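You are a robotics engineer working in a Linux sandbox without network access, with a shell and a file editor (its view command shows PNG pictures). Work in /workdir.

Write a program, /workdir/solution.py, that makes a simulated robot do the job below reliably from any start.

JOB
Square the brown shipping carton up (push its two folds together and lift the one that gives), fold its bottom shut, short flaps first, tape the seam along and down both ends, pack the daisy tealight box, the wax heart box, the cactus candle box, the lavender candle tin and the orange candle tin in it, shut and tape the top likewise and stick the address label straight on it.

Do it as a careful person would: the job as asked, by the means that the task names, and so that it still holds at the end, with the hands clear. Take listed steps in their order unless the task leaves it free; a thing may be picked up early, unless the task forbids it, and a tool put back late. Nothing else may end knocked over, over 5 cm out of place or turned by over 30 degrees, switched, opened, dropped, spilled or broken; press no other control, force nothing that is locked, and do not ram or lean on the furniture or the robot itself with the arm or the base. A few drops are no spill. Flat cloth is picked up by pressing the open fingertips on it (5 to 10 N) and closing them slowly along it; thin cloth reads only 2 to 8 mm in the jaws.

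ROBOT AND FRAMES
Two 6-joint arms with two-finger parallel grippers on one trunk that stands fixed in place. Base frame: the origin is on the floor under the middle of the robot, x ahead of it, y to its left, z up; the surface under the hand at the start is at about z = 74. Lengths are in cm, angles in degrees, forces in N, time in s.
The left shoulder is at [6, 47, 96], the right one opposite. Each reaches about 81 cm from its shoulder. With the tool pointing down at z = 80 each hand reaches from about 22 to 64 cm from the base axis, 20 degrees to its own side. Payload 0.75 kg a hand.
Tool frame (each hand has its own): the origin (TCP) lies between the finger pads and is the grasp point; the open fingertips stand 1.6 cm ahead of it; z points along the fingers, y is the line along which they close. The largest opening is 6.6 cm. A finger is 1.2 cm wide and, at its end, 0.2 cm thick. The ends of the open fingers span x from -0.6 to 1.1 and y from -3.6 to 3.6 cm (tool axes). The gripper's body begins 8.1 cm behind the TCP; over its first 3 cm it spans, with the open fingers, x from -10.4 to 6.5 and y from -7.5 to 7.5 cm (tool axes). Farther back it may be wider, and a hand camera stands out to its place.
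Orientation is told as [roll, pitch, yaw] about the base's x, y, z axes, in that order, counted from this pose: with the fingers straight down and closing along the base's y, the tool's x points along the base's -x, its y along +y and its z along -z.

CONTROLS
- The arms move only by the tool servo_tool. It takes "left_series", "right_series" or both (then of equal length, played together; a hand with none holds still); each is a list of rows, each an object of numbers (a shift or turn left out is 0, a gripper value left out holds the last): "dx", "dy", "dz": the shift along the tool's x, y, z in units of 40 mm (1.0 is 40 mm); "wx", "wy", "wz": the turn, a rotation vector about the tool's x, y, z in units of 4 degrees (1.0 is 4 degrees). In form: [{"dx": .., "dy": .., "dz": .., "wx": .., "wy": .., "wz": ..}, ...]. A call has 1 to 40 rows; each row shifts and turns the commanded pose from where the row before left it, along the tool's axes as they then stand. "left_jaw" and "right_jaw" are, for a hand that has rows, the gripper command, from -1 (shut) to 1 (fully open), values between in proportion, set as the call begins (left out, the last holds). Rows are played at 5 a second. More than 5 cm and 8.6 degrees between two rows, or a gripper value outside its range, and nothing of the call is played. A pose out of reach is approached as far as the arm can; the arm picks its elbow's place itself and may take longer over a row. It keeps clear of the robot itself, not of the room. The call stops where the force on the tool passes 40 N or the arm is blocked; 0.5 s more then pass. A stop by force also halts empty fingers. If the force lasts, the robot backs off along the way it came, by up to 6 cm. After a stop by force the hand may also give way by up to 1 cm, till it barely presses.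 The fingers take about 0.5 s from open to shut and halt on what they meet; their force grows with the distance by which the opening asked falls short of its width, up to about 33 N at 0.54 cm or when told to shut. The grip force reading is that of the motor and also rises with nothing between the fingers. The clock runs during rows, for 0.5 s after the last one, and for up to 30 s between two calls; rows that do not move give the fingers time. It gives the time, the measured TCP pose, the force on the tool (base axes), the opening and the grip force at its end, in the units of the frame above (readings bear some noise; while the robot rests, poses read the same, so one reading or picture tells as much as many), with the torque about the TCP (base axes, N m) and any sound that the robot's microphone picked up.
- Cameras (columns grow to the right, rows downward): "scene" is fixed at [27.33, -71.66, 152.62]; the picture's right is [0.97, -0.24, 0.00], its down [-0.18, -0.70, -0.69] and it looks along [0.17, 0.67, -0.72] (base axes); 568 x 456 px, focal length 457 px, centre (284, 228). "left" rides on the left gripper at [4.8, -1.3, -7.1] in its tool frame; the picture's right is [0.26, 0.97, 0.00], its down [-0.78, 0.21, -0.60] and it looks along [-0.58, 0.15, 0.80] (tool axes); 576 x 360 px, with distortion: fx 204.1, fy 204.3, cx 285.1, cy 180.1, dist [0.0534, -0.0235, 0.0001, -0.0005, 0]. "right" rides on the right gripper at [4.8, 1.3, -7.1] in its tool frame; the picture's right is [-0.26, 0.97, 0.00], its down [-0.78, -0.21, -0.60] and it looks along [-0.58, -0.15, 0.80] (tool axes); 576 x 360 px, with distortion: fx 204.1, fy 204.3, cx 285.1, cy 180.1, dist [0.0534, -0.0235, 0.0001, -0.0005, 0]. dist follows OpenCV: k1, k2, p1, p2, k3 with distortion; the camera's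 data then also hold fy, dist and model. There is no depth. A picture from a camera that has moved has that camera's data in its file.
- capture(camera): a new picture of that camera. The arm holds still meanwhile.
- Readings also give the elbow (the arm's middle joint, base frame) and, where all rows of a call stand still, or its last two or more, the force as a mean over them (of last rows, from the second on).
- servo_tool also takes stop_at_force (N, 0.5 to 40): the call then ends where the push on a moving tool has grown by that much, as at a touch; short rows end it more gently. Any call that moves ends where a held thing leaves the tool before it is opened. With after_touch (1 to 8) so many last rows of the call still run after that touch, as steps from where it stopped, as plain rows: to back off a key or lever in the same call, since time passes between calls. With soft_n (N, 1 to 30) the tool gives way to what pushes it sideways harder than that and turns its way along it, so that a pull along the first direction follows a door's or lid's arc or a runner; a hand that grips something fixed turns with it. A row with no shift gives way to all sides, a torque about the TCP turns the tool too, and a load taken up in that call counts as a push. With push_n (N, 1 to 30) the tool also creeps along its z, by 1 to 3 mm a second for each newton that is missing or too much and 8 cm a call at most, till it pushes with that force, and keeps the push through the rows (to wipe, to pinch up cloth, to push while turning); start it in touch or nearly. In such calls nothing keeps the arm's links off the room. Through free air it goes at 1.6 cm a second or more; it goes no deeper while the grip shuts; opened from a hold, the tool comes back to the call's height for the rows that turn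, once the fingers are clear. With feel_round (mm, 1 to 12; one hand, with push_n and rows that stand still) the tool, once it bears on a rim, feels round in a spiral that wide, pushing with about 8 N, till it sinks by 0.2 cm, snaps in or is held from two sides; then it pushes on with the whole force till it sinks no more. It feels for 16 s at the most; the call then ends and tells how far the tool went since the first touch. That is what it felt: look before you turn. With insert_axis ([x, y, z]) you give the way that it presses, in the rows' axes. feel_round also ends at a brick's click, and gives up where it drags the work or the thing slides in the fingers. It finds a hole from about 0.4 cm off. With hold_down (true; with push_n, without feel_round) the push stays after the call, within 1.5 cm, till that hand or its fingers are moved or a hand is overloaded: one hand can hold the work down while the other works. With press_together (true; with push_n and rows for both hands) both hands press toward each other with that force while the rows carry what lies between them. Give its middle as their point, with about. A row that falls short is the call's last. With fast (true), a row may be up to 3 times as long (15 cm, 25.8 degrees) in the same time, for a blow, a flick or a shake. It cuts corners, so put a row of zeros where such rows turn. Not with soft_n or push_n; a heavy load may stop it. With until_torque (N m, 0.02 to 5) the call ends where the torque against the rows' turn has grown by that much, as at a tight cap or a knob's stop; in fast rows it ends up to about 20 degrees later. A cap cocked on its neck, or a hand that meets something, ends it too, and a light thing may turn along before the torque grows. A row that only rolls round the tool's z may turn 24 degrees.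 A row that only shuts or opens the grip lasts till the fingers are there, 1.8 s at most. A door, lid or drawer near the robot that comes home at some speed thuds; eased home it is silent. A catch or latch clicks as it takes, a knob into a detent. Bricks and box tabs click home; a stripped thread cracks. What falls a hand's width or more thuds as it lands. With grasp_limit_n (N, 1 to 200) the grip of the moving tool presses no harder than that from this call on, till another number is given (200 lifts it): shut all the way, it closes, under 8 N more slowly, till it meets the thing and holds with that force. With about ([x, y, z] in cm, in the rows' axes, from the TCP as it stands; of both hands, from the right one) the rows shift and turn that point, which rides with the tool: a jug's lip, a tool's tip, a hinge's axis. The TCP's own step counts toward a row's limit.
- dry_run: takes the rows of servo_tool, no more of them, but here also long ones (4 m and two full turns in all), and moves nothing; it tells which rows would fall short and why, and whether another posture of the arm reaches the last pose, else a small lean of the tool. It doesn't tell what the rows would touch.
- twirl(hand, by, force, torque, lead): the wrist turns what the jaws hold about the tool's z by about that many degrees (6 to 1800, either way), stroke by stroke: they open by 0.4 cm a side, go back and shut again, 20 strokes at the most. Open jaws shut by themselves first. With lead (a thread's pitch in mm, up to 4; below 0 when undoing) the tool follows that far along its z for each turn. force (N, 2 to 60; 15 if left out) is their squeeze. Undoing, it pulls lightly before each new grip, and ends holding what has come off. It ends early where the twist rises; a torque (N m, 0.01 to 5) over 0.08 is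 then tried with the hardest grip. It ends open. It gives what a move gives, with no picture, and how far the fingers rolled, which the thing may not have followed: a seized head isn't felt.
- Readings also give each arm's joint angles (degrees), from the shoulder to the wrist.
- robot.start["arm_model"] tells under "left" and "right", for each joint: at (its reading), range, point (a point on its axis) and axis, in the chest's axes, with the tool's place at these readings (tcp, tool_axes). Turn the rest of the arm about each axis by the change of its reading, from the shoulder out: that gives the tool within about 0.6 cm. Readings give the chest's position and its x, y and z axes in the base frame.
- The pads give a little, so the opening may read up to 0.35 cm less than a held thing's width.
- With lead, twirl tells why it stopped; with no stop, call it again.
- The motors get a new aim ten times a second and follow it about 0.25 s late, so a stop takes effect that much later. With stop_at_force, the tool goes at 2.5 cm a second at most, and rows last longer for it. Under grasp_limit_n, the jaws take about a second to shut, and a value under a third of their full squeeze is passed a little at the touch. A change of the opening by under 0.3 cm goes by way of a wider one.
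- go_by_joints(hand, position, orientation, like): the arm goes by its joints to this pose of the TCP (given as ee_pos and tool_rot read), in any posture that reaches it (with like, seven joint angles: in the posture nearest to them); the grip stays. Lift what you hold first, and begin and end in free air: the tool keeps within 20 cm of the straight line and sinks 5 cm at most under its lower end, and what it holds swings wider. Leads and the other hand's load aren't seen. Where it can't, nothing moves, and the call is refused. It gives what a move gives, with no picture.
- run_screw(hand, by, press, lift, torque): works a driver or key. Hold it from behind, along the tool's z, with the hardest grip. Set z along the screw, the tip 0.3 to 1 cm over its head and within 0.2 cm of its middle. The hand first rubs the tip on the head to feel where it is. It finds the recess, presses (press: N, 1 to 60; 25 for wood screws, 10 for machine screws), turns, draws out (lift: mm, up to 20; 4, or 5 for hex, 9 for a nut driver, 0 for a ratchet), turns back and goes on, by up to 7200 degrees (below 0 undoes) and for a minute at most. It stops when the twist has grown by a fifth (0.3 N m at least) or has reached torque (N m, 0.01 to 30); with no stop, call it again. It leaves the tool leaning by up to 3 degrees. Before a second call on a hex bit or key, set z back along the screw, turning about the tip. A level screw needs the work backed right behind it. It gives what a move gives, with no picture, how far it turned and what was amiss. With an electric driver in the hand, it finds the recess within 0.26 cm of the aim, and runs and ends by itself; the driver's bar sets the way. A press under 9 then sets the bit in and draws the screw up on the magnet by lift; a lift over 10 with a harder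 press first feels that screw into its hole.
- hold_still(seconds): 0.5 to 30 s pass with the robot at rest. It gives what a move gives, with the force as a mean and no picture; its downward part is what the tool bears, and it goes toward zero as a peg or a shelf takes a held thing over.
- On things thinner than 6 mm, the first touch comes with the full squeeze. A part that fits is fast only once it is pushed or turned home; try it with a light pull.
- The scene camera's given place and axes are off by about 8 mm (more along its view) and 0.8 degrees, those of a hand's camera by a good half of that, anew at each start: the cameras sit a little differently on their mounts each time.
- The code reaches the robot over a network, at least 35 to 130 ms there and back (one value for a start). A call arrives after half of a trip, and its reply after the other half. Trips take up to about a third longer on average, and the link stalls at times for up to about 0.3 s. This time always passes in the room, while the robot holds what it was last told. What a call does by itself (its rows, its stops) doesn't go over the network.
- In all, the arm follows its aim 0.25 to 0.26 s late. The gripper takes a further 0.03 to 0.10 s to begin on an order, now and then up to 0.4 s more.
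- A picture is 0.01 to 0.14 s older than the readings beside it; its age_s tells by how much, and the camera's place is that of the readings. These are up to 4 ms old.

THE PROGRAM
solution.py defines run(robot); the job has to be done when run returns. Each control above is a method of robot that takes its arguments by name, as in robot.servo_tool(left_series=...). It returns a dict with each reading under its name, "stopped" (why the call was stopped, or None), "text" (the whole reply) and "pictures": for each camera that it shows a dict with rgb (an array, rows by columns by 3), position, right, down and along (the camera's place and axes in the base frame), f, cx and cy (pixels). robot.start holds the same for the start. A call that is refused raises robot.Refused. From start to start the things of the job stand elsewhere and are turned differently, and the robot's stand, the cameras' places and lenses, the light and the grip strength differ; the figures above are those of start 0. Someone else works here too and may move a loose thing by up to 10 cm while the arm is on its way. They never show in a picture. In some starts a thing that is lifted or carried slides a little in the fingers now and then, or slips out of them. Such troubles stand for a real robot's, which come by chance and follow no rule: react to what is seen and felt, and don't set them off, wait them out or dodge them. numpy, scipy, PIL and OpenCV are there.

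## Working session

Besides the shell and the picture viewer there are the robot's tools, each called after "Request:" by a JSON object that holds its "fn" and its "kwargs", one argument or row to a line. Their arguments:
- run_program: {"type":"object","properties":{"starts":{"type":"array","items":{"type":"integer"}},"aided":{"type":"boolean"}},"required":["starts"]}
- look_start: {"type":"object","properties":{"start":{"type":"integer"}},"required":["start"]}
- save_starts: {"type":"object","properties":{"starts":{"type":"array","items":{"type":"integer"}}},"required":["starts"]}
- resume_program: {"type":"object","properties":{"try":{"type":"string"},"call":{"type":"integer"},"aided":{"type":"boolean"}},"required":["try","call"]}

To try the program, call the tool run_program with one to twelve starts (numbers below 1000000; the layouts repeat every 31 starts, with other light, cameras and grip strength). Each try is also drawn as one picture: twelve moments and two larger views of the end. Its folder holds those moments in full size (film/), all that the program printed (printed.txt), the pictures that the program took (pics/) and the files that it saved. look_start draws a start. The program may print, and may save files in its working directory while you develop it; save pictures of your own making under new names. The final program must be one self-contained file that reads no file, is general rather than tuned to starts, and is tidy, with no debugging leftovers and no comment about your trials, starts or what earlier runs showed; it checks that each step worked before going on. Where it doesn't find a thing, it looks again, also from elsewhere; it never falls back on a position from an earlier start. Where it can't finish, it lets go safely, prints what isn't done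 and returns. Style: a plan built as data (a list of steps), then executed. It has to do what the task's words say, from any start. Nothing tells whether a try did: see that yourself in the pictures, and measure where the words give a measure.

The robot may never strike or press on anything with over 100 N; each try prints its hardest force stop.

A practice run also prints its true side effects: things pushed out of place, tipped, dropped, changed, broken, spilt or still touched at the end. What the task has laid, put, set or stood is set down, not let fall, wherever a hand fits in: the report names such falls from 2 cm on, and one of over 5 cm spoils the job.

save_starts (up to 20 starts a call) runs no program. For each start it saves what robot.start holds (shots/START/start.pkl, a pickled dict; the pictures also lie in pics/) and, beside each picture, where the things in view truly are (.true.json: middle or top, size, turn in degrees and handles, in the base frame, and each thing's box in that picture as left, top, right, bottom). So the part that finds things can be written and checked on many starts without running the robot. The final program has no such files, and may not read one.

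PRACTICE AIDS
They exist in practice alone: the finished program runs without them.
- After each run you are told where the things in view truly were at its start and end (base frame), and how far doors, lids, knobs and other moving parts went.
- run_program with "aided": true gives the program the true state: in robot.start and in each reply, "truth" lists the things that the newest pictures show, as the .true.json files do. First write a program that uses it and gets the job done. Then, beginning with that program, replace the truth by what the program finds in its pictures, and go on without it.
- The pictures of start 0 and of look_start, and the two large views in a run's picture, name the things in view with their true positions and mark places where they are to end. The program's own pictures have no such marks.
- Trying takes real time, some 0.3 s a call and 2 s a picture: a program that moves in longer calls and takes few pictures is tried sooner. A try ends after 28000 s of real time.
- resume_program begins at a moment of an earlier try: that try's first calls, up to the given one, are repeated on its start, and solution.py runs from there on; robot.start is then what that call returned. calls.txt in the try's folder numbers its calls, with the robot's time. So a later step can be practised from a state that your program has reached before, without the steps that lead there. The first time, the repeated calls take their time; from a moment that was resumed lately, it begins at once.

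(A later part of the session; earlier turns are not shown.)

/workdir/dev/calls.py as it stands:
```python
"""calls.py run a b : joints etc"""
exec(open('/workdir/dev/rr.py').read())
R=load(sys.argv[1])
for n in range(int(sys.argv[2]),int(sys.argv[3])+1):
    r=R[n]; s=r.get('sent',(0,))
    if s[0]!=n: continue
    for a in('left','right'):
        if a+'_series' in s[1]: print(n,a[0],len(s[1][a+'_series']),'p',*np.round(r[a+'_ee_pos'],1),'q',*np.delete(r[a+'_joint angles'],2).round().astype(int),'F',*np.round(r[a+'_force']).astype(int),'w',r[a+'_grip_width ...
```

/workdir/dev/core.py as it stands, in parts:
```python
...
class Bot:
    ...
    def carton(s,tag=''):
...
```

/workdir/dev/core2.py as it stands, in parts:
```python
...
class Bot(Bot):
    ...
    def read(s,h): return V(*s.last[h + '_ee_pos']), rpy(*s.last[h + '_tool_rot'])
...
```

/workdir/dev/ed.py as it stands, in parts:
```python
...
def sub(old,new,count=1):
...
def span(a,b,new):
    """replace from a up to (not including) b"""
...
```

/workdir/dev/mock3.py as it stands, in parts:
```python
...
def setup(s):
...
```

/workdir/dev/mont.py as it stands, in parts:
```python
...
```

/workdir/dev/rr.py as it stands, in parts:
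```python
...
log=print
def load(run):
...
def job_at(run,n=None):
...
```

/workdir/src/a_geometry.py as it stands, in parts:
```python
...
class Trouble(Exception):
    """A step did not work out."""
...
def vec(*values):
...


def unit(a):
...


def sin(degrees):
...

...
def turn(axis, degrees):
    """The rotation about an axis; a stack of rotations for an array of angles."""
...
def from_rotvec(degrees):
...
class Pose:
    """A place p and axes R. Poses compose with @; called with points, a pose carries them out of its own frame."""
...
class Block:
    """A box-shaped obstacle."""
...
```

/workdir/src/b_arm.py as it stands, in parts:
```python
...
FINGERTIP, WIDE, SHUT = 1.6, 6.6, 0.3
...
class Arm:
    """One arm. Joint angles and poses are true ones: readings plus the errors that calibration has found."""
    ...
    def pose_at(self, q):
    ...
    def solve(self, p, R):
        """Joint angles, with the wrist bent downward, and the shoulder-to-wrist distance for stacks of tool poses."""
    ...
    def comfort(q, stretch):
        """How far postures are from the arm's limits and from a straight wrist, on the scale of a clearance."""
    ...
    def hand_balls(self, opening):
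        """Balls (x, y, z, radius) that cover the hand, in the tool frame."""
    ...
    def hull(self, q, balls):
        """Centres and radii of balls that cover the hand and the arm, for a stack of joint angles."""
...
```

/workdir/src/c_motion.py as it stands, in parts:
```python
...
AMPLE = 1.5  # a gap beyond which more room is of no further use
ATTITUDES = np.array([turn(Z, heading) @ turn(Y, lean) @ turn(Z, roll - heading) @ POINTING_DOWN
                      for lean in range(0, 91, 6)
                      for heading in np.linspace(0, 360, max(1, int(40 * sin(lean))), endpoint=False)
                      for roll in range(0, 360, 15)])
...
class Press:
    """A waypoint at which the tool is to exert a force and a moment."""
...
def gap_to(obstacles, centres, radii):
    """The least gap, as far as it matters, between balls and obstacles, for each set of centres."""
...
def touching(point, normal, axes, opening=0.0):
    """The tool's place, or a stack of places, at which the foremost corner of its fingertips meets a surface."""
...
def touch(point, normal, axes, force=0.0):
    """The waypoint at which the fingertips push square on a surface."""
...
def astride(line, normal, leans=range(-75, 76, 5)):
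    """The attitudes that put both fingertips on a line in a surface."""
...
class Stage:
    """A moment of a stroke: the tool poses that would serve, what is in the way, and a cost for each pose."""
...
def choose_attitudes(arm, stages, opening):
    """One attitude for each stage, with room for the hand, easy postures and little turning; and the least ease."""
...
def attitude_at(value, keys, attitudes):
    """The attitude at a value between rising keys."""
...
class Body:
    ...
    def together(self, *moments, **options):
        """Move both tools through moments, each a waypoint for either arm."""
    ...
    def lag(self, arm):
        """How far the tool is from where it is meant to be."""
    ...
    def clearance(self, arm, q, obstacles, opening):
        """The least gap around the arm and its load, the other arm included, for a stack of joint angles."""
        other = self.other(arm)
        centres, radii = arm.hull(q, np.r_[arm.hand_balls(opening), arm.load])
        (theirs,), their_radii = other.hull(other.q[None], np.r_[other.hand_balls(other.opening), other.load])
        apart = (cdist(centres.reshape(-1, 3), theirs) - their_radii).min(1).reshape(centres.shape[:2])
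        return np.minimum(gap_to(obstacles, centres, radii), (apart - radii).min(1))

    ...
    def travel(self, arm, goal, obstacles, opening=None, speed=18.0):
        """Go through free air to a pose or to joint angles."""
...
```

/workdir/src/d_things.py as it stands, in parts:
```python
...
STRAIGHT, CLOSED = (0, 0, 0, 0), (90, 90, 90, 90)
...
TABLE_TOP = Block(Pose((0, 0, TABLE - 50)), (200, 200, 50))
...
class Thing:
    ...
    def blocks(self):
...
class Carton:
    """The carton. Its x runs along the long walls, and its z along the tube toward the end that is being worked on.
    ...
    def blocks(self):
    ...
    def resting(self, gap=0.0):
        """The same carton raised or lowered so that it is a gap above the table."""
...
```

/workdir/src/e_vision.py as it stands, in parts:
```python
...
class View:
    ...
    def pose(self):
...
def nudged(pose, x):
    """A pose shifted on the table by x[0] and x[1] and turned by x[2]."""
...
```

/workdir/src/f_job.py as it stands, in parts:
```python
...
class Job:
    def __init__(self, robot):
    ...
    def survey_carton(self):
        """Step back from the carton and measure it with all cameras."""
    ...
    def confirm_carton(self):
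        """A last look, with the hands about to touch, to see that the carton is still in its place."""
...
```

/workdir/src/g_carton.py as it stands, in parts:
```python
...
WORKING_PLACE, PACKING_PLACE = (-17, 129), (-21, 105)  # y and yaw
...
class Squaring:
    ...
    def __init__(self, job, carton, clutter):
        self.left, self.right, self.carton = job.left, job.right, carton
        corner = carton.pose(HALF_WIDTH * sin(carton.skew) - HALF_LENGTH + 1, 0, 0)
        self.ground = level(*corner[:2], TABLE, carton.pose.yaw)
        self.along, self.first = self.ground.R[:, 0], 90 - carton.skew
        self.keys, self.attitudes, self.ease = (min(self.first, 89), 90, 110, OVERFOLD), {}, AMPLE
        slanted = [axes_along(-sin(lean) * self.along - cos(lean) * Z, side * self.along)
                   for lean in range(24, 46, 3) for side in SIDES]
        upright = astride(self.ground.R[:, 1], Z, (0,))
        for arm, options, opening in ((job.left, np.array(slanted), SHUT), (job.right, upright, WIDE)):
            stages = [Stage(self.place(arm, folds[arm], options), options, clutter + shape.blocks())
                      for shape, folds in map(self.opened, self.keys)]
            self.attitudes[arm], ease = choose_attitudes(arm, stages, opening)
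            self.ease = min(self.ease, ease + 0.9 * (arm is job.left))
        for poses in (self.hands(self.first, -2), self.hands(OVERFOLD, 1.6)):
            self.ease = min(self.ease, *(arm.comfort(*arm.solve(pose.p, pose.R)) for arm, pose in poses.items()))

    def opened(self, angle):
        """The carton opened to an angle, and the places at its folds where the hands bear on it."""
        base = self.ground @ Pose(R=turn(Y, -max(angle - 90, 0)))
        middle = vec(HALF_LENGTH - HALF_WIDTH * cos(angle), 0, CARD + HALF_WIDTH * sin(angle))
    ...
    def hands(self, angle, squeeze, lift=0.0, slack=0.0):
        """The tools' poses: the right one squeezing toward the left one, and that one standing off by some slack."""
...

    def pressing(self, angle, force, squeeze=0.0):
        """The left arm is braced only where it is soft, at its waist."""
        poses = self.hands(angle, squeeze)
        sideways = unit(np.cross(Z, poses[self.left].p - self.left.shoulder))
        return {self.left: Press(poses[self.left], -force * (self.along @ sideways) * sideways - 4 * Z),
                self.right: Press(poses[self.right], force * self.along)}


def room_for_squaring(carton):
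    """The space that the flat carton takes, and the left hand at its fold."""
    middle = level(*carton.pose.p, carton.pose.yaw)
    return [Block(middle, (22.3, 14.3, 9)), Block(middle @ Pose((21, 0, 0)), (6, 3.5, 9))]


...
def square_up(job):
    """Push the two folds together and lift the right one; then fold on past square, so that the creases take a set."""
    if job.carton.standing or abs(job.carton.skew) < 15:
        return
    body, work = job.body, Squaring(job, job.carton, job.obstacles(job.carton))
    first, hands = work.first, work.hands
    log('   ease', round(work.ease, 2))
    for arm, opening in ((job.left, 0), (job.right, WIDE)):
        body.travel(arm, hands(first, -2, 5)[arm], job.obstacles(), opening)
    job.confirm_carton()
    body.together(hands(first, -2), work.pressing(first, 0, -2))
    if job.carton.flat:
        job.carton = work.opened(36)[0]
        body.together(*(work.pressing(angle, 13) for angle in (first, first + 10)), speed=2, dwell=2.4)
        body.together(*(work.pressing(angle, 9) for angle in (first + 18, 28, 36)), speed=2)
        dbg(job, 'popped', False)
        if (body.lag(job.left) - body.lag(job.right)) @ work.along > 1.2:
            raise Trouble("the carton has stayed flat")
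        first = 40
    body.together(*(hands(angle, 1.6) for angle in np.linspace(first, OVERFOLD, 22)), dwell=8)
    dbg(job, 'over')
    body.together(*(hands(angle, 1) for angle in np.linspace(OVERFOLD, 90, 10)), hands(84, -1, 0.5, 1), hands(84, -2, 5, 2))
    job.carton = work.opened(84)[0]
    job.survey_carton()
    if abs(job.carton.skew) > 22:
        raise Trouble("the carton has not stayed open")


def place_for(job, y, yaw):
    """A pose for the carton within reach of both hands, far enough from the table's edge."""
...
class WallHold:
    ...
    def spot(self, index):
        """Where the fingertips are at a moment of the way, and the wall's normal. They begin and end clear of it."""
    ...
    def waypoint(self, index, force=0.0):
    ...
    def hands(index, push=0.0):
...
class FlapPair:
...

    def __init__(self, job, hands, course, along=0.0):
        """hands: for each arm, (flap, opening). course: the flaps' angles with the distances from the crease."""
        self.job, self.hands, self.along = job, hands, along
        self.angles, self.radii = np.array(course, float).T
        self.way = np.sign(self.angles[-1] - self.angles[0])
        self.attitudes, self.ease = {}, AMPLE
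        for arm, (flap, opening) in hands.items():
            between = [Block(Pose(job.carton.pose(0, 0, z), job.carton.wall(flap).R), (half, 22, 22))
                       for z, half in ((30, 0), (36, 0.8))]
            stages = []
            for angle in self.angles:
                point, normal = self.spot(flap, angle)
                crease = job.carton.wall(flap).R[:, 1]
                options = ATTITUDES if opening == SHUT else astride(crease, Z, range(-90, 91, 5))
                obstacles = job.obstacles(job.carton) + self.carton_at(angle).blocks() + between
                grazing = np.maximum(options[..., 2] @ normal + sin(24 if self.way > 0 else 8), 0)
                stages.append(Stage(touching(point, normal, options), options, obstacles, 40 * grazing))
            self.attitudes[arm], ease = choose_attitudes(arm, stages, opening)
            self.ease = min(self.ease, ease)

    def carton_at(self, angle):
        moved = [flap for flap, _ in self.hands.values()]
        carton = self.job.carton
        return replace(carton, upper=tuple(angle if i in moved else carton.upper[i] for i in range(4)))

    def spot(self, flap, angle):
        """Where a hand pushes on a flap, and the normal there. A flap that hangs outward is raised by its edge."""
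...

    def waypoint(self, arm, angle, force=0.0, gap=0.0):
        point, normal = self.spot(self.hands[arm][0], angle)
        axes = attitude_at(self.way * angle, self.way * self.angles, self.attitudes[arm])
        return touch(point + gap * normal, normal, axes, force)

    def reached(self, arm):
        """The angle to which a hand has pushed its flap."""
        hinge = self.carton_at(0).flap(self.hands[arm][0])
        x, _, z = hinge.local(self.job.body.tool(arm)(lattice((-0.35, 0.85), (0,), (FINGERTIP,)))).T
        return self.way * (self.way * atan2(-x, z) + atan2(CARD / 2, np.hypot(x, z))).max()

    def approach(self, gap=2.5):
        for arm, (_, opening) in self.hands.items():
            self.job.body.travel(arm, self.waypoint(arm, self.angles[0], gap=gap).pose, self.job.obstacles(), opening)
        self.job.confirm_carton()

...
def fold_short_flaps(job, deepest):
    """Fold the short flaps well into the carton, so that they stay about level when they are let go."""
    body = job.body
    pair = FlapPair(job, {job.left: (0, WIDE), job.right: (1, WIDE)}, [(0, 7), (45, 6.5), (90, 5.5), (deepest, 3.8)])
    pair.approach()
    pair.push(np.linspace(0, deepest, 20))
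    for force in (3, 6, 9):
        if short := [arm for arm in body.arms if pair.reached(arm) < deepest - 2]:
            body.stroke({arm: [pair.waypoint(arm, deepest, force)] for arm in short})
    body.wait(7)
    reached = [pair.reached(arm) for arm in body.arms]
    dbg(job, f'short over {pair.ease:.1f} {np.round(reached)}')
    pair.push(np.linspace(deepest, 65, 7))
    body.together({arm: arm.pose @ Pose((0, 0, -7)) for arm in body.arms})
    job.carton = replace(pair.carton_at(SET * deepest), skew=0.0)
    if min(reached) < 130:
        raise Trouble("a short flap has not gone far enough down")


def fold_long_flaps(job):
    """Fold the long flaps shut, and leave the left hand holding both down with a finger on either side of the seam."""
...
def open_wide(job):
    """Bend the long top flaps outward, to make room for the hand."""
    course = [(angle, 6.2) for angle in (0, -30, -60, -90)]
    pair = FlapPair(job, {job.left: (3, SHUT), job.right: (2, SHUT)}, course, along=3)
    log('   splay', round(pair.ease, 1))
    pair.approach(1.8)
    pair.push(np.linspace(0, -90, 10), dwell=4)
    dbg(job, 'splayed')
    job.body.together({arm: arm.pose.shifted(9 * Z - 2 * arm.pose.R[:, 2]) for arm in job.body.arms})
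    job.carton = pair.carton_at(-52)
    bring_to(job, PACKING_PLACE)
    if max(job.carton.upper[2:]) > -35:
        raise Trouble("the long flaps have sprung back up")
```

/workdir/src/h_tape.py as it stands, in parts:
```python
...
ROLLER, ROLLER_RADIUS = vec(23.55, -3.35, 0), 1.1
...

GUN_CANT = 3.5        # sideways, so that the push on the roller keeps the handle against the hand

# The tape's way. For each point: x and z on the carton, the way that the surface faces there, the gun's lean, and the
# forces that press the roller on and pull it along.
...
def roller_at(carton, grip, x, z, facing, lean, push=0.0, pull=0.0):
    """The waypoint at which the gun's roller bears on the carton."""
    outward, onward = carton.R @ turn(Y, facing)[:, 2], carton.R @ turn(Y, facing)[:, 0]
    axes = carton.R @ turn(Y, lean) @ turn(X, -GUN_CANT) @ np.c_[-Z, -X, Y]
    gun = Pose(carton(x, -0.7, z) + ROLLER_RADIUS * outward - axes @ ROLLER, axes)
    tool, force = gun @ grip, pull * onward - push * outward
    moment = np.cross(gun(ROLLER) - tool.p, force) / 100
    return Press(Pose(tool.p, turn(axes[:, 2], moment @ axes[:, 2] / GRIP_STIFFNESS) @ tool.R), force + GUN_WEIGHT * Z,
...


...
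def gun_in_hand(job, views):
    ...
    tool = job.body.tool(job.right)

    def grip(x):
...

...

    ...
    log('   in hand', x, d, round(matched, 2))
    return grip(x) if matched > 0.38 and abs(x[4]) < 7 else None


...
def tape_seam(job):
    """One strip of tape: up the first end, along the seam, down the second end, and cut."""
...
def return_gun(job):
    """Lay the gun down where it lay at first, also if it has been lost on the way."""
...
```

View /workdir/tmp/a.png

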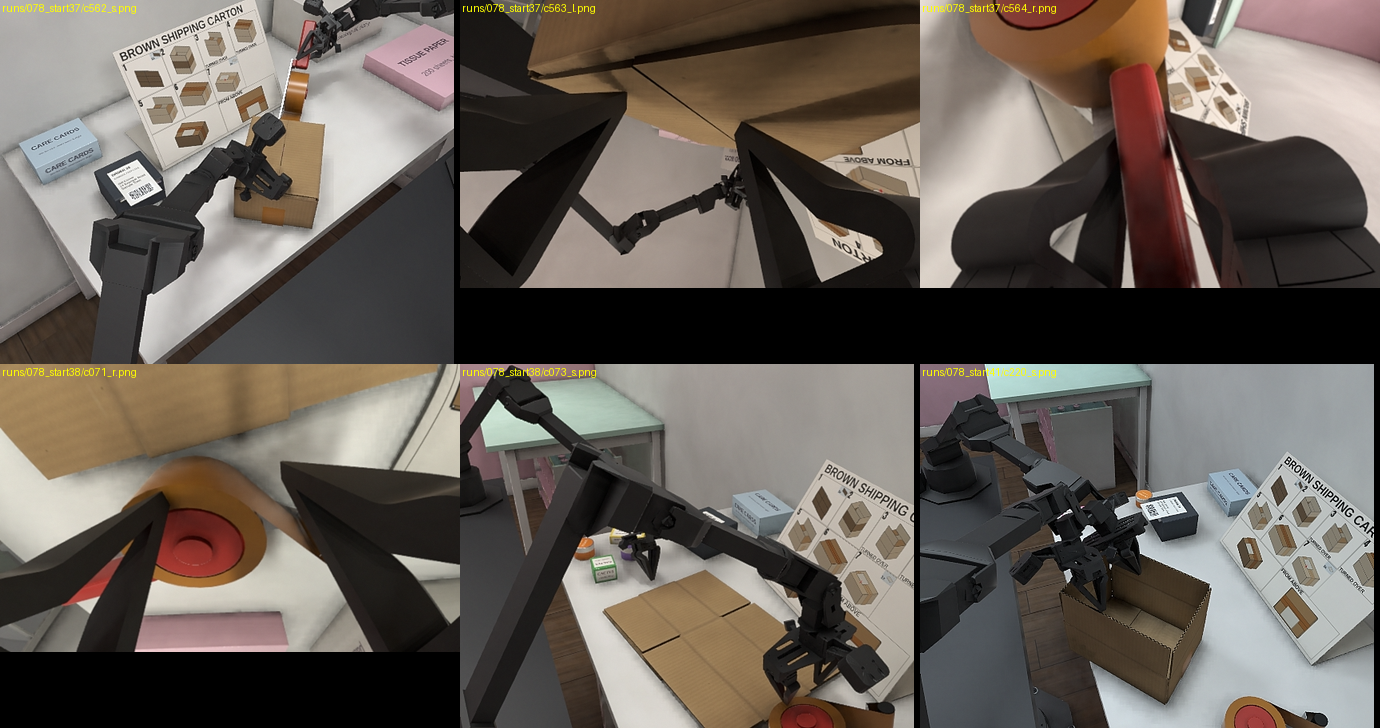

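```bash
cd /workdir; W=130 dev/lg 078_start34 21 | grep " tape " | head -8; cat > dev/tapestat.py <<'E'
import re,glob,sys,numpy as np,collections
np.set_printoptions(precision=1,suppress=True)
D=collections.defaultdict(list)
for p in sys.argv[1:]:
  for f in glob.glob(f'/workdir/runs/{p}*/log.txt'):
    top=0
    for l in open(f):
        if 'tape the top' in l: top=1
        m=re.match(r'#\d+ tape \[(.*?)\] est \[(.*?)\] (\S+) true \[(.*?)\] (\S+) rips (\d+)',l)
        if m: D[tuple(np.array(m[1].split(),float)[[0,1,3]].tolist()),top].append(np.r_[np.array(m[4].split(),float),float(m[5]),min(int(m[6]),1)])
for k in sorted(D,key=lambda k:k[1]):
    a=np.array(D[k]); print(k,len(a),'mean',a.mean(0),'y',a[:,1].min(),a[:,1].max())
E
python3 dev/tapestat.py 076 078
cat > tmp/s.py <<'E'
exec(open('/workdir/dev/rr.py').read())
def near(job,r,ql=None,qr=None):
    L,Rr=job.left,job.right
    ql=np.delete(r['left_joint angles'],2); qr=np.delete(r['right_joint angles'],2) if qr is None else qr
    out=[]
    for true in (1,0):
        A,B=(L,Rr) if true else (Arm('left'),Arm('right'))
        (a,),ra=A.hull((ql+A.zero_error)[None],A.hand_balls(.3)); (b,),rb=B.hull((qr+B.zero_error)[None],B.hand_balls(.3)); d=cdist(a,b)-ra[:,None]-rb; i,j=np.unravel_index(d.argmin(),d.shape); out.append((d.min().round(1).item(),int(i),int(j)))
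    return out
for run,m in (('078_start41',217),):
    R=load(run); job=job_at(run,m)
    for n in (219,242):
        rows=R[n]['sent'][1]['right_series']; A=Arm('right'); P=A.pose_at(np.delete(R[n-1]['right_joint angles'],2))
        for i,r in enumerate(rows):
            P=P@Pose(vec(r['dx'],r['dy'],r['dz'])*4,from_rotvec(vec(r['wx'],r['wy'],r['wz'])*4))
            if i>12: print(n,i+1,len(rows),near(job,R[n],qr=A.solve(P.p,P.R)[0]))
print(Arm('left').hand_balls(.3)[10:].tolist())
E
python3 tmp/s.py; grep -h "splay " runs/078*/log.txt | tr '\n' ' '; W=170 dev/lg 078_start36 3 | grep -v "find\|carton 0" | head -24
```

```text
== mark 576 t=1159.5 cpu=70 next 21: tape the top
 find tape g [47.3 -52.8] 16 [0.1 0.06 0.4] 0.99 0.83
#595 tape ready est [-15.1 -0.6 0.3] -57 true [-15.2 -0 0] -57 rips 0 d=[-0.4 0 -0] dyaw=-1
#596 tape [-12.4 0.7 -90 -58 4 0 0] est [-13.5 -0.7 1.5] -58 true [-13.7 -0.4 0.8] -57 rips 1 
#597 tape [-11.6 5.2 0 -22 7 2 0] est [-11.3 -0.5 6.5] -22 true [-11.1 1.1 6.4] -23 rips 2 
#598 tape [-8.6 5.2 0 -15 9 0.7 0] est [-9.1 -0.5 6.5] -14 true [-8.8 1.3 6.4] -15 rips 1 
#599 tape [-5.3 5.2 0 -15 9 0.7 0] est [-5.9 -0.4 6.4] -14 true [-5.5 1.3 6.4] -15 rips 1 
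#600 tape [-2 5.2 0 -15 9 0.7 0] est [-2.6 -0.2 6.4] -14 true [-2.1 1.5 6.4] -16 rips 0 
((-12.4, 0.7, -58.0), 0) 10 mean [-13.4  -0.2   1.2 -57.4   1. ] y -0.8 0.5
((-11.6, 5.2, -22.0), 0) 10 mean [-10.7   0.1   6.5 -23.4   1. ] y -0.4 1.3
((-8.6, 5.2, -15.0), 0) 10 mean [ -8.4   0.6   6.5 -15.6   1. ] y 0.3 1.7
((-5.3, 5.2, -15.0), 0) 10 mean [ -5.2   0.7   6.5 -15.4   1. ] y 0.2 1.7
((-2.0, 5.2, -15.0), 0) 10 mean [ -1.9   0.7   6.5 -15.4   1. ] y 0.3 1.5
((1.2, 5.2, -15.0), 0) 10 mean [  1.3   0.7   6.5 -15.6   1. ] y 0.2 1.7
((4.4, 5.2, -15.0), 0) 10 mean [  4.6   0.7   6.5 -15.6   1. ] y 0.3 1.7
((7.6, 5.2, -15.0), 0) 10 mean [  7.8   0.8   6.5 -15.5   1. ] y 0.3 1.6
((10.6, 5.2, -15.0), 0) 10 mean [ 10.8   0.8   6.5 -15.6   1. ] y 0.2 1.8
((12.6, 2.6, 66.0), 0) 10 mean [13.9  0.5  2.6 64.6  0.2] y -0.0 1.3
((12.4, 2.6, 66.0), 0) 10 mean [13.6  0.8  2.  63.7  1. ] y 0.2 2.0
((12.4, 0.0, 65.0), 0) 3 mean [13.8  0.5 -1.3 59.7  1. ] y -0.0 0.8
((12.4, 0.0, 50.0), 0) 3 mean [13.8  0.4 -0.9 45.   0. ] y 0.1 0.8
((12.4, 0.0, 42.0), 0) 3 mean [14.   0.4 -0.7 37.3  0. ] y -0.1 0.9
((12.4, 1.1, 65.0), 0) 7 mean [13.7  1.2  0.4 62.   1. ] y 0.6 2.7
((12.4, 1.1, 50.0), 0) 7 mean [13.7  1.2  0.7 46.6  0. ] y 0.5 3.0
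((12.4, 1.1, 42.0), 0) 7 mean [13.9  1.4  0.8 38.4  0. ] y 0.6 2.9
((12.4, 1.1, 38.0), 0) 1 mean [14.2  1.1  0.9 33.   0. ] y 1.1 1.1
((-12.4, 0.7, -58.0), 1) 11 mean [-13.5  -0.3   1.1 -56.9   1. ] y -1.1 0.7
((-11.6, 5.2, -22.0), 1) 11 mean [-10.8   0.4   6.5 -23.3   1. ] y -0.4 1.3
((-8.6, 5.2, -15.0), 1) 11 mean [ -8.6   0.8   6.4 -15.5   1. ] y 0.1 1.7
((-5.3, 5.2, -15.0), 1) 11 mean [ -5.2   0.8   6.4 -15.5   1. ] y 0.1 1.6
((-2.0, 5.2, -15.0), 1) 11 mean [ -1.9   0.9   6.4 -15.5   0.9] y 0.3 1.5
((1.2, 5.2, -15.0), 1) 11 mean [  1.3   0.9   6.4 -15.7   0.9] y 0.3 1.8
((4.4, 5.2, -15.0), 1) 11 mean [  4.5   1.    6.4 -15.5   0.9] y 0.3 2.3
((7.6, 5.2, -15.0), 1) 10 mean [  7.6   0.9   6.4 -15.4   1. ] y 0.5 1.6
((10.6, 5.2, -15.0), 1) 10 mean [ 10.7   0.9   6.4 -15.6   1. ] y 0.3 1.5
((12.6, 2.6, 66.0), 1) 10 mean [13.7  0.5  2.5 64.4  0.1] y -0.4 1.2
((12.4, 2.6, 66.0), 1) 10 mean [13.6  0.9  1.8 62.5  1. ] y -0.1 2.0
((12.4, 0.0, 65.0), 1) 5 mean [13.6  1.  -1.4 59.6  0.6] y -0.2 3.0
((12.4, 0.0, 50.0), 1) 2 mean [13.9  2.5 -1.2 44.   0. ] y 1.7 3.3
((12.4, 1.1, 65.0), 1) 5 mean [13.6  1.3  0.  60.2  0.8] y 0.5 2.4
((12.4, 1.1, 50.0), 1) 5 mean [13.7  1.7  0.4 45.   0.4] y 1.0 2.6
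((12.4, 1.1, 42.0), 1) 3 mean [14.1  2.1  0.7 37.   0. ] y 1.8 2.7
219 14 18 [(1.3, 18, 15), (0.5, 28, 28)]
219 15 18 [(0.1, 25, 25), (-0.8, 25, 25)]
219 16 18 [(-0.9, 25, 25), (-2.0, 25, 25)]
219 17 18 [(-1.3, 25, 25), (-2.3, 25, 25)]
219 18 18 [(-1.3, 25, 25), (-2.3, 25, 25)]
242 14 26 [(4.8, 27, 10), (3.6, 28, 10)]
242 15 26 [(3.8, 27, 10), (2.6, 27, 10)]
242 16 26 [(3.0, 27, 10), (1.7, 27, 10)]
242 17 26 [(2.6, 27, 10), (1.2, 27, 10)]
242 18 26 [(2.0, 26, 15), (1.0, 26, 15)]
242 19 26 [(1.0, 26, 15), (-0.2, 26, 15)]
242 20 26 [(0.4, 26, 15), (-0.8, 26, 15)]
242 21 26 [(0.4, 26, 15), (-0.7, 26, 15)]
242 22 26 [(-0.4, 18, 15), (-0.7, 18, 15)]
242 23 26 [(-0.5, 18, 15), (-1.3, 25, 25)]
242 24 26 [(-1.2, 25, 25), (-2.0, 25, 25)]
242 25 26 [(-1.5, 25, 25), (-2.4, 25, 25)]
242 26 26 [(-1.7, 25, 25), (-2.6, 25, 25)]
[[-2.0, -6.0, -9.3, 1.7], [-2.0, -3.0, -9.3, 1.7], [-2.0, 0.0, -9.3, 1.7], [-2.0, 3.0, -9.3, 1.7], [-2.0, 6.0, -9.3, 1.7], [2.0, -6.0, -9.3, 1.7], [2.0, -3.0, -9.3, 1.7], [2.0, 0.0, -9.3, 1.7], [2.0, 3.0, -9.3, 1.7], [2.0, 6.0, -9.3, 1.7], [-8.0, -1.2, -12.2, 1.8], [-8.0, 1.2, -12.2, 1.8], [-10.2, -1.2, -11.3, 1.8], [-10.2, 1.2, -11.3, 1.8], [-5.0, 0.0, -12.3, 2.4], [4.9, -1.3, -8.4, 1.8], [0.0, 0.0, -13.0, 3.2], [0.0, 0.0, -17.0, 3.4], [0.0, 0.0, -20.0, 3.6]]
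   splay -0.0    splay 0.0    splay 0.1    splay 0.0    splay 0.0    splay 0.1    splay 0.0    splay 0.0    splay 0.1 #### runs/078_start36
#229 tape [-12.4 0.7 -90 -58 4 0 0] est [-13.6 -0.7 1.5] -58 true [-13.6 -0.4 1.2] -58 rips 1 
#230 tape [-11.6 5.2 0 -22 7 2 0] est [-10.9 -0.5 6.7] -23 true [-10.8 0.1 6.5] -23 rips 2 
#231 tape [-8.6 5.2 0 -15 9 0.7 0] est [-8.8 -0.3 6.6] -15 true [-8.4 0.7 6.5] -16 rips 1 
#232 tape [-5.3 5.2 0 -15 9 0.7 0] est [-5.5 -0.2 6.6] -14 true [-5.2 0.9 6.5] -15 rips 1 
#233 tape [-2 5.2 0 -15 9 0.7 0] est [-2.2 -0.3 6.6] -14 true [-1.9 0.8 6.5] -15 rips 1 
 beside 1.7 20.0
#239 tape [1.2 5.2 0 -15 9 0.7 0] est [0.9 -0.3 6.6] -14 true [1.3 0.6 6.4] -15 rips 1 
#240 tape [4.4 5.2 0 -15 9 0.7 0] est [4.2 -0.3 6.6] -14 true [4.7 0.7 6.6] -15 rips 1 
#241 tape [7.6 5.2 0 -15 9 0.7 0] est [7.2 -0.3 6.7] -14 true [7.7 0.8 6.5] -15 rips 1 
#242 tape [10.6 5.2 0 -15 9 0.7 0] est [10.1 -0.1 6.6] -14 true [10.6 0.8 6.4] -15 rips 1 
#244 tape [12.6 2.6 90 66 0 0 0] est [13.9 -1 3.4] 66 true [14 0.3 2.5] 65 rips 0 
#245 tape [12.4 2.6 90 66 5 0 0] est [13 -0.6 3.4] 68 true [13.4 0.6 2.4] 66 rips 1 
#246 tape [12.4 1.1 90 65 6.5 0.7 0] est [12.9 -0.6 1.9] 66 true [13.4 0.8 0.7] 64 rips 1 
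#247 far wall d=[-0.2 0.2 0] dyaw=2 tilt 90 lW 88 rW 88 B:94,92,90,90 T:?,0,2,? lag [0.1 0 0.1] [0.4 -0.1 0.5]
#248 tape [12.4 1.1 90 50 4.5 1] est [12.6 -0.6 1.9] 51 true [13.4 0.7 0.9] 49 rips 0 
#249 tape [12.4 1.1 90 42 4.5 1] est [12.5 -0.5 2] 44 true [13.6 1 1] 41 rips 0 SNAP 
 state d=[-0.2 0.1 0] dyaw=2 tilt 90 lW 88 rW 88 B:94,92,90,90 T:?,0,2,?
== mark 251 t=552.1 cpu=33 next 9: put the tape gun back
 state d=[-0.2 0.1 0] dyaw=2 tilt 90 lW 88 rW 88 B:94,92,90,90 T:?,0,2,?
== mark 258 t=571.1 cpu=34 next 10: check the bottom's tape
 state d=[0 -0.1 0] dyaw=0 tilt 90 lW 88 rW 88 B:94,92,90,90 T:1,0,2,-0
== mark 264 t=582.4 cpu=35 next 11: turn the carton upright
 carry [40 -21] [(1.1, 25), (-0.0, 40), (0.3, 25), (-0.2, 25), (-0.8, 25), (1.5, 20), (-0.8, 25), (0.3, 25), (0.1, 40), (-0.8, 15)] (1.5, 20) (1.5, 38)
```

```bash
cd /workdir
grep -h "popped\|  ease\|squaring place" runs/078_start*/log.txt | sed 's/  */ /g; s/B:.*lag/lag/' | cut -c1-120 | grep -v "place 0.0" | head -40; grep "cal " runs/078_start36/log.txt; python3 dev/calls.py 078_start36 68 70;  python3 dev/calls.py 078_start36 132 136; python3 dev/mont.py 3 0.8 runs/078_start36/c0{66_l,71_s}.png runs/078_start36/c103_s.png
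```

```text
 squaring place 1.0 [ 0. -3.] -8
 squaring place 1.0 [ 0. -3.] -8
 ease 0.56
#74 popped d=[0. 0.5 0. ] dyaw=2 tilt 0 lW 39 lag [-0.4 0.1 -0. ] [0.2 0.5 0.9]
 squaring place 1.4 [0. 0.] 0
 ease 0.56
#93 popped d=[-0. -0.3 0. ] dyaw=1 tilt 0 lW 38 rW 38 lag [-0.2 0.2 0. ] [0.4 0.3 0.8]
 squaring place 1.0 [0. 0.] 0
 squaring place 0.4 [0. 0.] 0
 ease 0.44
#70 popped d=[0.8 0. 2.8] dyaw=2 tilt 13 lW 2 rW 2 lag [-0.1 0.3 0. ] [ 0.1 -1.6 0.5]
 ease 0.98
#102 popped d=[ 0.5 -0.6 2.7] dyaw=0 tilt 13 lW 2 rW 2 lag [-0.3 0.1 -0. ] [ 0.2 -1.9 0.3]
 ease 0.97
#134 popped d=[ 0.1 -0.4 0. ] dyaw=1 tilt 1 lW 38 rW 38 lag [-0.3 0. -0. ] [0.5 0.1 0.7]
 ease 0.94
#56 popped d=[ 0.2 -0.7 0. ] dyaw=-0 tilt 0 lW 38 lag [-0.5 0.2 -0. ] [0. 0.4 0.5]
 squaring place 0.8 [0. 0.] 0
 squaring place 0.2 [0. 0.] 0
 ease 0.49
 ease 0.56
 ease 0.56
 squaring place 0.7 [0. 0.] 0
 ease 1.5
#70 popped d=[-0.3 1.1 0. ] dyaw=1 tilt 0 lW 38 lag [-0.3 0.1 -0.1] [0.4 0.3 0.7]
 squaring place 0.7 [0. 0.] 0
 ease 0.95
#72 popped d=[ 0.4 -0.1 0. ] dyaw=2 tilt 0 lW 40 rW 40 lag [-0.2 0.1 0. ] [0.2 0.5 1. ]
 squaring place 0.8 [0. 0.] 8
 squaring place 0.8 [0. 0.] 8
 ease 0.95
#71 popped d=[0.3 0.2 0. ] dyaw=1 tilt 0 lW 38 lag [-0.1 0.1 0. ] [0.4 0.1 0.7]
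   cal 0.98 29.5 [ 0.4 -0.2  0.2 -1.6 -0.2  2.2 -0.5 -0.1 -0.1] [ 0.1  0.   0.3 -0.2  1.1  0.   0.3  0.   0.3]
68 l 8 p 51.2 2.7 75.7 q 37 65 45 29 59 17 F -1 3 14 w 0.01
68 r 8 p 45.7 -42.2 75.6 q 7 31 110 0 38 103 F -1 -1 10 w 6.58
69 l 26 p 50.9 2.8 75.8 q 37 64 47 29 58 16 F 8 13 2 w 0.01
69 r 26 p 46.6 -39.6 79.0 q 10 27 107 0 43 105 F 1 -17 -5 w 6.58
70 l 18 p 51.0 3.0 75.7 q 36 63 50 34 56 12 F 19 0 1 w 0.01
70 r 18 p 46.6 -38.4 85.4 q 13 20 103 -1 55 108 F -8 -24 -2 w 6.58
132 l 7 p 50.9 5.8 75.8 q 34 60 55 31 56 12 F -18 15 18 w 0.0
132 r 7 p 45.3 -38.8 75.7 q 12 31 109 0 39 108 F 3 0 4 w 6.58
133 l 26 p 50.9 5.8 75.7 q 34 59 57 32 54 10 F 19 5 6 w 0.0
133 r 26 p 46.0 -36.5 79.0 q 15 28 106 -1 44 112 F -4 -20 -6 w 6.57
134 l 18 p 50.7 5.8 75.7 q 34 59 59 37 53 6 F 20 -2 -2 w 0.0
134 r 18 p 46.4 -33.4 85.8 q 19 21 101 0 55 115 F -4 -12 -1 w 6.58
135 l 40 p 51.0 3.2 87.9 q 32 49 59 49 58 3 F -1 4 -6 w 0.0
135 r 40 p 48.0 -18.5 92.0 q 34 32 70 -1 77 131 F -10 -10 1 w 6.58
136 l 40 p 51.0 0.8 91.2 q 34 50 50 46 62 11 F -10 10 2 w 0.0
136 r 40 p 48.0 -18.7 92.0 q 34 32 70 -1 77 132 F -7 -9 -2 w 6.58
(1380, 364)
```

View /workdir/tmp/a.png

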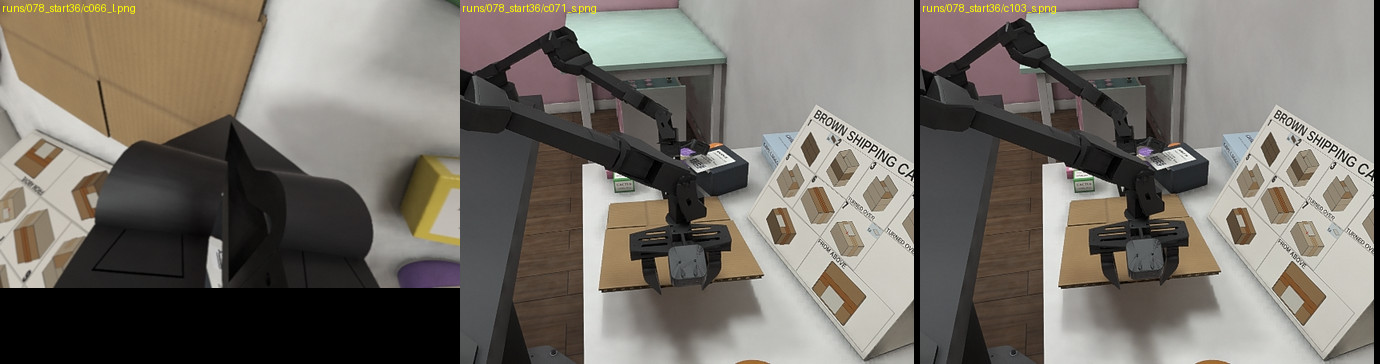

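```bash
cd /workdir; python3 - <<'E'
exec(open('/workdir/dev/ed.py').read())
sub('''            self.ease = min(self.ease, *(arm.comfort(*arm.solve(pose.p, pose.R)) for arm, pose in poses.items()))
''','''            self.ease = min(self.ease, *(arm.comfort(*arm.solve(pose.p, pose.R)) for arm, pose in poses.items()))
        landing = self.hands(self.first, -2)[job.right]
        hull = job.right.hull(job.right.solve(landing.p[None], landing.R)[0], job.right.hand_balls(WIDE))
        self.ease = min(self.ease, gap_to([block for block in clutter if block is not TABLE_TOP], *hull)[0] + 0.2)
''')
span('    def pressing(self, angle, force, squeeze=0.0):','def room_for_squaring','''    def pressing(self, angle, force, weight, squeeze=0.0):
        """The left hand bears on the table with some weight; its arm is braced only where it is soft, at its waist."""
        poses = self.hands(angle, squeeze)
        sideways = unit(np.cross(Z, poses[self.left].p - self.left.shoulder))
        return {self.left: Press(poses[self.left], -force * (self.along @ sideways) * sideways - weight * Z),
                self.right: Press(poses[self.right], force * self.along)}

    def buckle(self, body, weight):
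        """Push the folds of the flat carton together and lift the right one; tells whether the carton has opened."""
        first = self.first
        body.together(self.pressing(first, 0, weight, -2))
        body.together(*(self.pressing(angle, 13, weight) for angle in (first, first + 10)), speed=2, dwell=2.4)
        body.together(*(self.pressing(angle, 9, weight) for angle in (first + 18, 28, 36)), speed=2)
        log('   popped', weight, *(body.lag(a).round(1) for a in body.arms))
        return (body.lag(self.left) - body.lag(self.right)) @ self.along < 1.2


''')
span('    body.together(hands(first, -2), work.pressing(first, 0, -2))','        first = 40','''    body.together(hands(first, -2, 0.3), work.pressing(first, 0, 4, -2), speed=3.5)
    if job.carton.flat:
        job.carton = work.opened(36)[0]
        if not any(work.buckle(body, weight) for weight in (6, 10, 13)):
            raise Trouble("the carton has stayed flat")
''')
sub('return grip(x) if matched > 0.38 and abs(x[4]) < 7 else None','return grip(x) if matched > 0.18 and abs(x[4]) < 8 else None')
sub('''    gun = Pose(carton(x, -0.7, z) + ROLLER_RADIUS''','''    gun = Pose(carton(x, np.interp(facing, (-90, 0, 90), GUN_DRIFT), z) + ROLLER_RADIUS''')
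sub('''GUN_CANT = 3.5        # sideways, so that the push on the roller keeps the handle against the hand
''','''GUN_CANT = 3.5  # sideways, so that the push on the roller keeps the handle against the hand
GUN_DRIFT = (-0.6, -1.45, -1.7)  # how far beside the seam the roller is aimed for that: first end, top, second end
''')
span('''        self.attitudes, self.ease = {}, AMPLE
        for arm, (flap, opening) in hands.items():''','    def carton_at','''        self.keys = np.linspace(self.angles[0], self.angles[-1], 6)
        self.ease = -np.inf
        for slant in (0, 20, -20, 40):
            plans = {arm: self.plan(arm, slant) for arm in hands}
            log('   flaps', slant, [round(float(p[1]), 1) for p in plans.values()])
            if (ease := min(ease for _, ease in plans.values())) > self.ease + 0.1:
                self.ease, self.attitudes = ease, {arm: attitudes for arm, (attitudes, _) in plans.items()}
            if self.ease > 0.3:
                break

    def plan(self, arm, slant):
        """A hand's attitudes, first clear of its flap and then on it. A slanting plane keeps the hands apart."""
        job, (flap, opening) = self.job, self.hands[arm]
        wall = job.carton.wall(flap).R
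        between = [Block(Pose(job.carton.pose(self.along, 0, z), turn(Z, slant) @ wall), (half, 22, 22))
                   for z, half in ((30, 0), (36, 0.9))]
        options = ATTITUDES if opening == SHUT else astride(wall[:, 1], Z, range(-90, 91, 5))
        stages = []
        for angle, gap in [(self.keys[0], self.standoff), *((key, 0) for key in self.keys)]:
            point, normal = self.spot(flap, angle)
            obstacles = job.obstacles(job.carton) + self.carton_at(angle).blocks() + between
            grazing = np.maximum(options[..., 2] @ normal + sin(24 if self.way > 0 else 8), 0)
            stages.append(Stage(touching(point + gap * normal, normal, options), options, obstacles, 40 * grazing))
        return choose_attitudes(arm, stages, opening)

''')
sub('''    def __init__(self, job, hands, course, along=0.0):''','''    def __init__(self, job, hands, course, along=0.0, standoff=2.2):''')
sub('self.job, self.hands, self.along = job, hands, along','self.job, self.hands, self.along, self.standoff = job, hands, along, standoff')
span('    def waypoint(self, arm, angle, force=0.0, gap=0.0):','    def reached','''    def waypoint(self, arm, angle, force=0.0):
        axes = attitude_at(self.way * angle, self.way * self.keys, self.attitudes[arm][1:])
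        return touch(*self.spot(self.hands[arm][0], angle), axes, force)

''')
span('    def approach(self, gap=2.5):','        self.job.confirm_carton()','''    def approach(self):
        for arm, (flap, opening) in self.hands.items():
            point, normal = self.spot(flap, self.angles[0])
            ready = touch(point + self.standoff * normal, normal, self.attitudes[arm][0])
            self.job.body.travel(arm, ready.pose, self.job.obstacles(), opening)
''')
sub('course, along=3)','course, along=3, standoff=1.4)')
sub('pair.approach(1.8)','pair.approach()')
sub("(apart - radii).min(1))","(apart - radii).min(1) - 0.8)")
E
dev/b; cat > tmp/s.py <<'E'
sys_argv=None
exec(open('/workdir/dev/mock3.py').read().split("if __name__")[0])
import itertools
for dx,dy,dw in ((0,0,0),(1,-.8,2.5),(1,-.8,-2.5),(-1,.8,2.5),(.9,.9,-2.5),(-.9,-.9,0)):
    job=setup(0); job.goods=[]; job.wanted=[]; job.edge=float(sys.argv[1])
    for top in (0,1):
        P=nudged(place_for(job,*WORKING_PLACE),(dx,dy,dw))
        job.carton=Carton(P,0.,STRAIGHT,CLOSED if top else STRAIGHT).resting(); L.clear(); bad=''
        def bring_to(job,place): job.survey_carton()
        try:
            if top: open_wide(job)
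            fold_short_flaps(job,141 if top else 148); fold_long_flaps(job); tape_seam(job); return_gun(job)
        except Trouble as e: bad=f'!!{e} {[f.name for f in traceback.extract_tb(e.__traceback__)[1:]]}'; job.held={}; job.right.load=job.right.load[:0]
        print((dx,dy,dw),top,' '.join('; '.join(l for l in L if 'flaps' in l or 'beside' in l).split()),bad,flush=True)
        if bad: break
E
time python3 tmp/s.py 25
```

```text
(0, 0, 0) 0 flaps 0 [-0.1, 0.8]; flaps 20 [0.7, -1.9]; flaps -20 [0.7, 0.8]; flaps 0 [1.5, 1.0]; beside 1.7 21.0 
(0, 0, 0) 1 flaps 0 [0.0, -0.1]; flaps 20 [0.7, 0.4]; flaps 0 [1.1, 1.5]; flaps 0 [1.5, 0.6]; beside 1.7 11.0 
(1, -0.8, 2.5) 0 flaps 0 [0.2, 0.8]; flaps 20 [0.2, -1.4]; flaps -20 [0.2, 0.8]; flaps 40 [0.4, -1.8]; flaps 0 [1.5, -0.0]; flaps 20 [1.5, -0.0]; flaps -20 [0.9, -0.0]; flaps 40 [1.5, -0.3]; beside 1.7 16.0 
(1, -0.8, 2.5) 1 flaps 0 [0.2, -0.6]; flaps 20 [0.4, -0.0]; flaps -20 [-1.9, 1.0]; flaps 40 [0.6, 1.1]; flaps 0 [1.0, 0.9]; flaps 0 [1.5, -0.8]; flaps 20 [1.5, -0.8]; flaps -20 [1.3, -0.8]; flaps 40 [1.5, -0.9]; beside 1.7 6.0 
(1, -0.8, -2.5) 0 flaps 0 [0.5, 0.8]; flaps 0 [1.5, 1.2]; beside 1.7 4.0 
(1, -0.8, -2.5) 1 flaps 0 [-0.1, 0.1]; flaps 20 [0.5, 0.3]; flaps -20 [-1.7, 0.1]; flaps 40 [0.9, 0.9]; flaps 0 [1.1, 1.5]; flaps 0 [1.3, 0.6]; beside 1.7 4.0 
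(-1, 0.8, 2.5) 0 flaps 0 [0.4, 0.8]; flaps 0 [1.5, 1.0]; beside 1.7 17.0 
(-1, 0.8, 2.5) 1 flaps 0 [0.2, -0.6]; flaps 20 [0.9, -0.0]; flaps -20 [-0.6, 1.0]; flaps 40 [0.6, 1.1]; flaps 0 [0.5, 1.5]; flaps 0 [1.5, 0.6]; beside 1.7 4.0 
(0.9, 0.9, -2.5) 0 flaps 0 [0.1, 0.8]; flaps 20 [0.7, -1.0]; flaps -20 [0.7, 0.8]; flaps 0 [1.5, 1.5]; beside 1.7 4.0 
(0.9, 0.9, -2.5) 1 flaps 0 [-0.1, 0.1]; flaps 20 [0.5, 0.3]; flaps -20 [-1.8, 0.1]; flaps 40 [0.9, 0.9]; flaps 0 [1.1, 1.5]; flaps 0 [1.5, 0.6]; beside 1.7 15.0 
(-0.9, -0.9, 0) 0 flaps 0 [0.8, 0.8]; flaps 0 [1.5, 1.0]; beside 1.7 7.0 
(-0.9, -0.9, 0) 1 flaps 0 [0.0, -0.1]; flaps 20 [0.7, 0.4]; flaps 0 [1.1, 1.5]; flaps 0 [1.5, 0.6]; beside 1.7 21.0 
real	1m39.600s
user	1m39.462s
sys	0m0.304s
```

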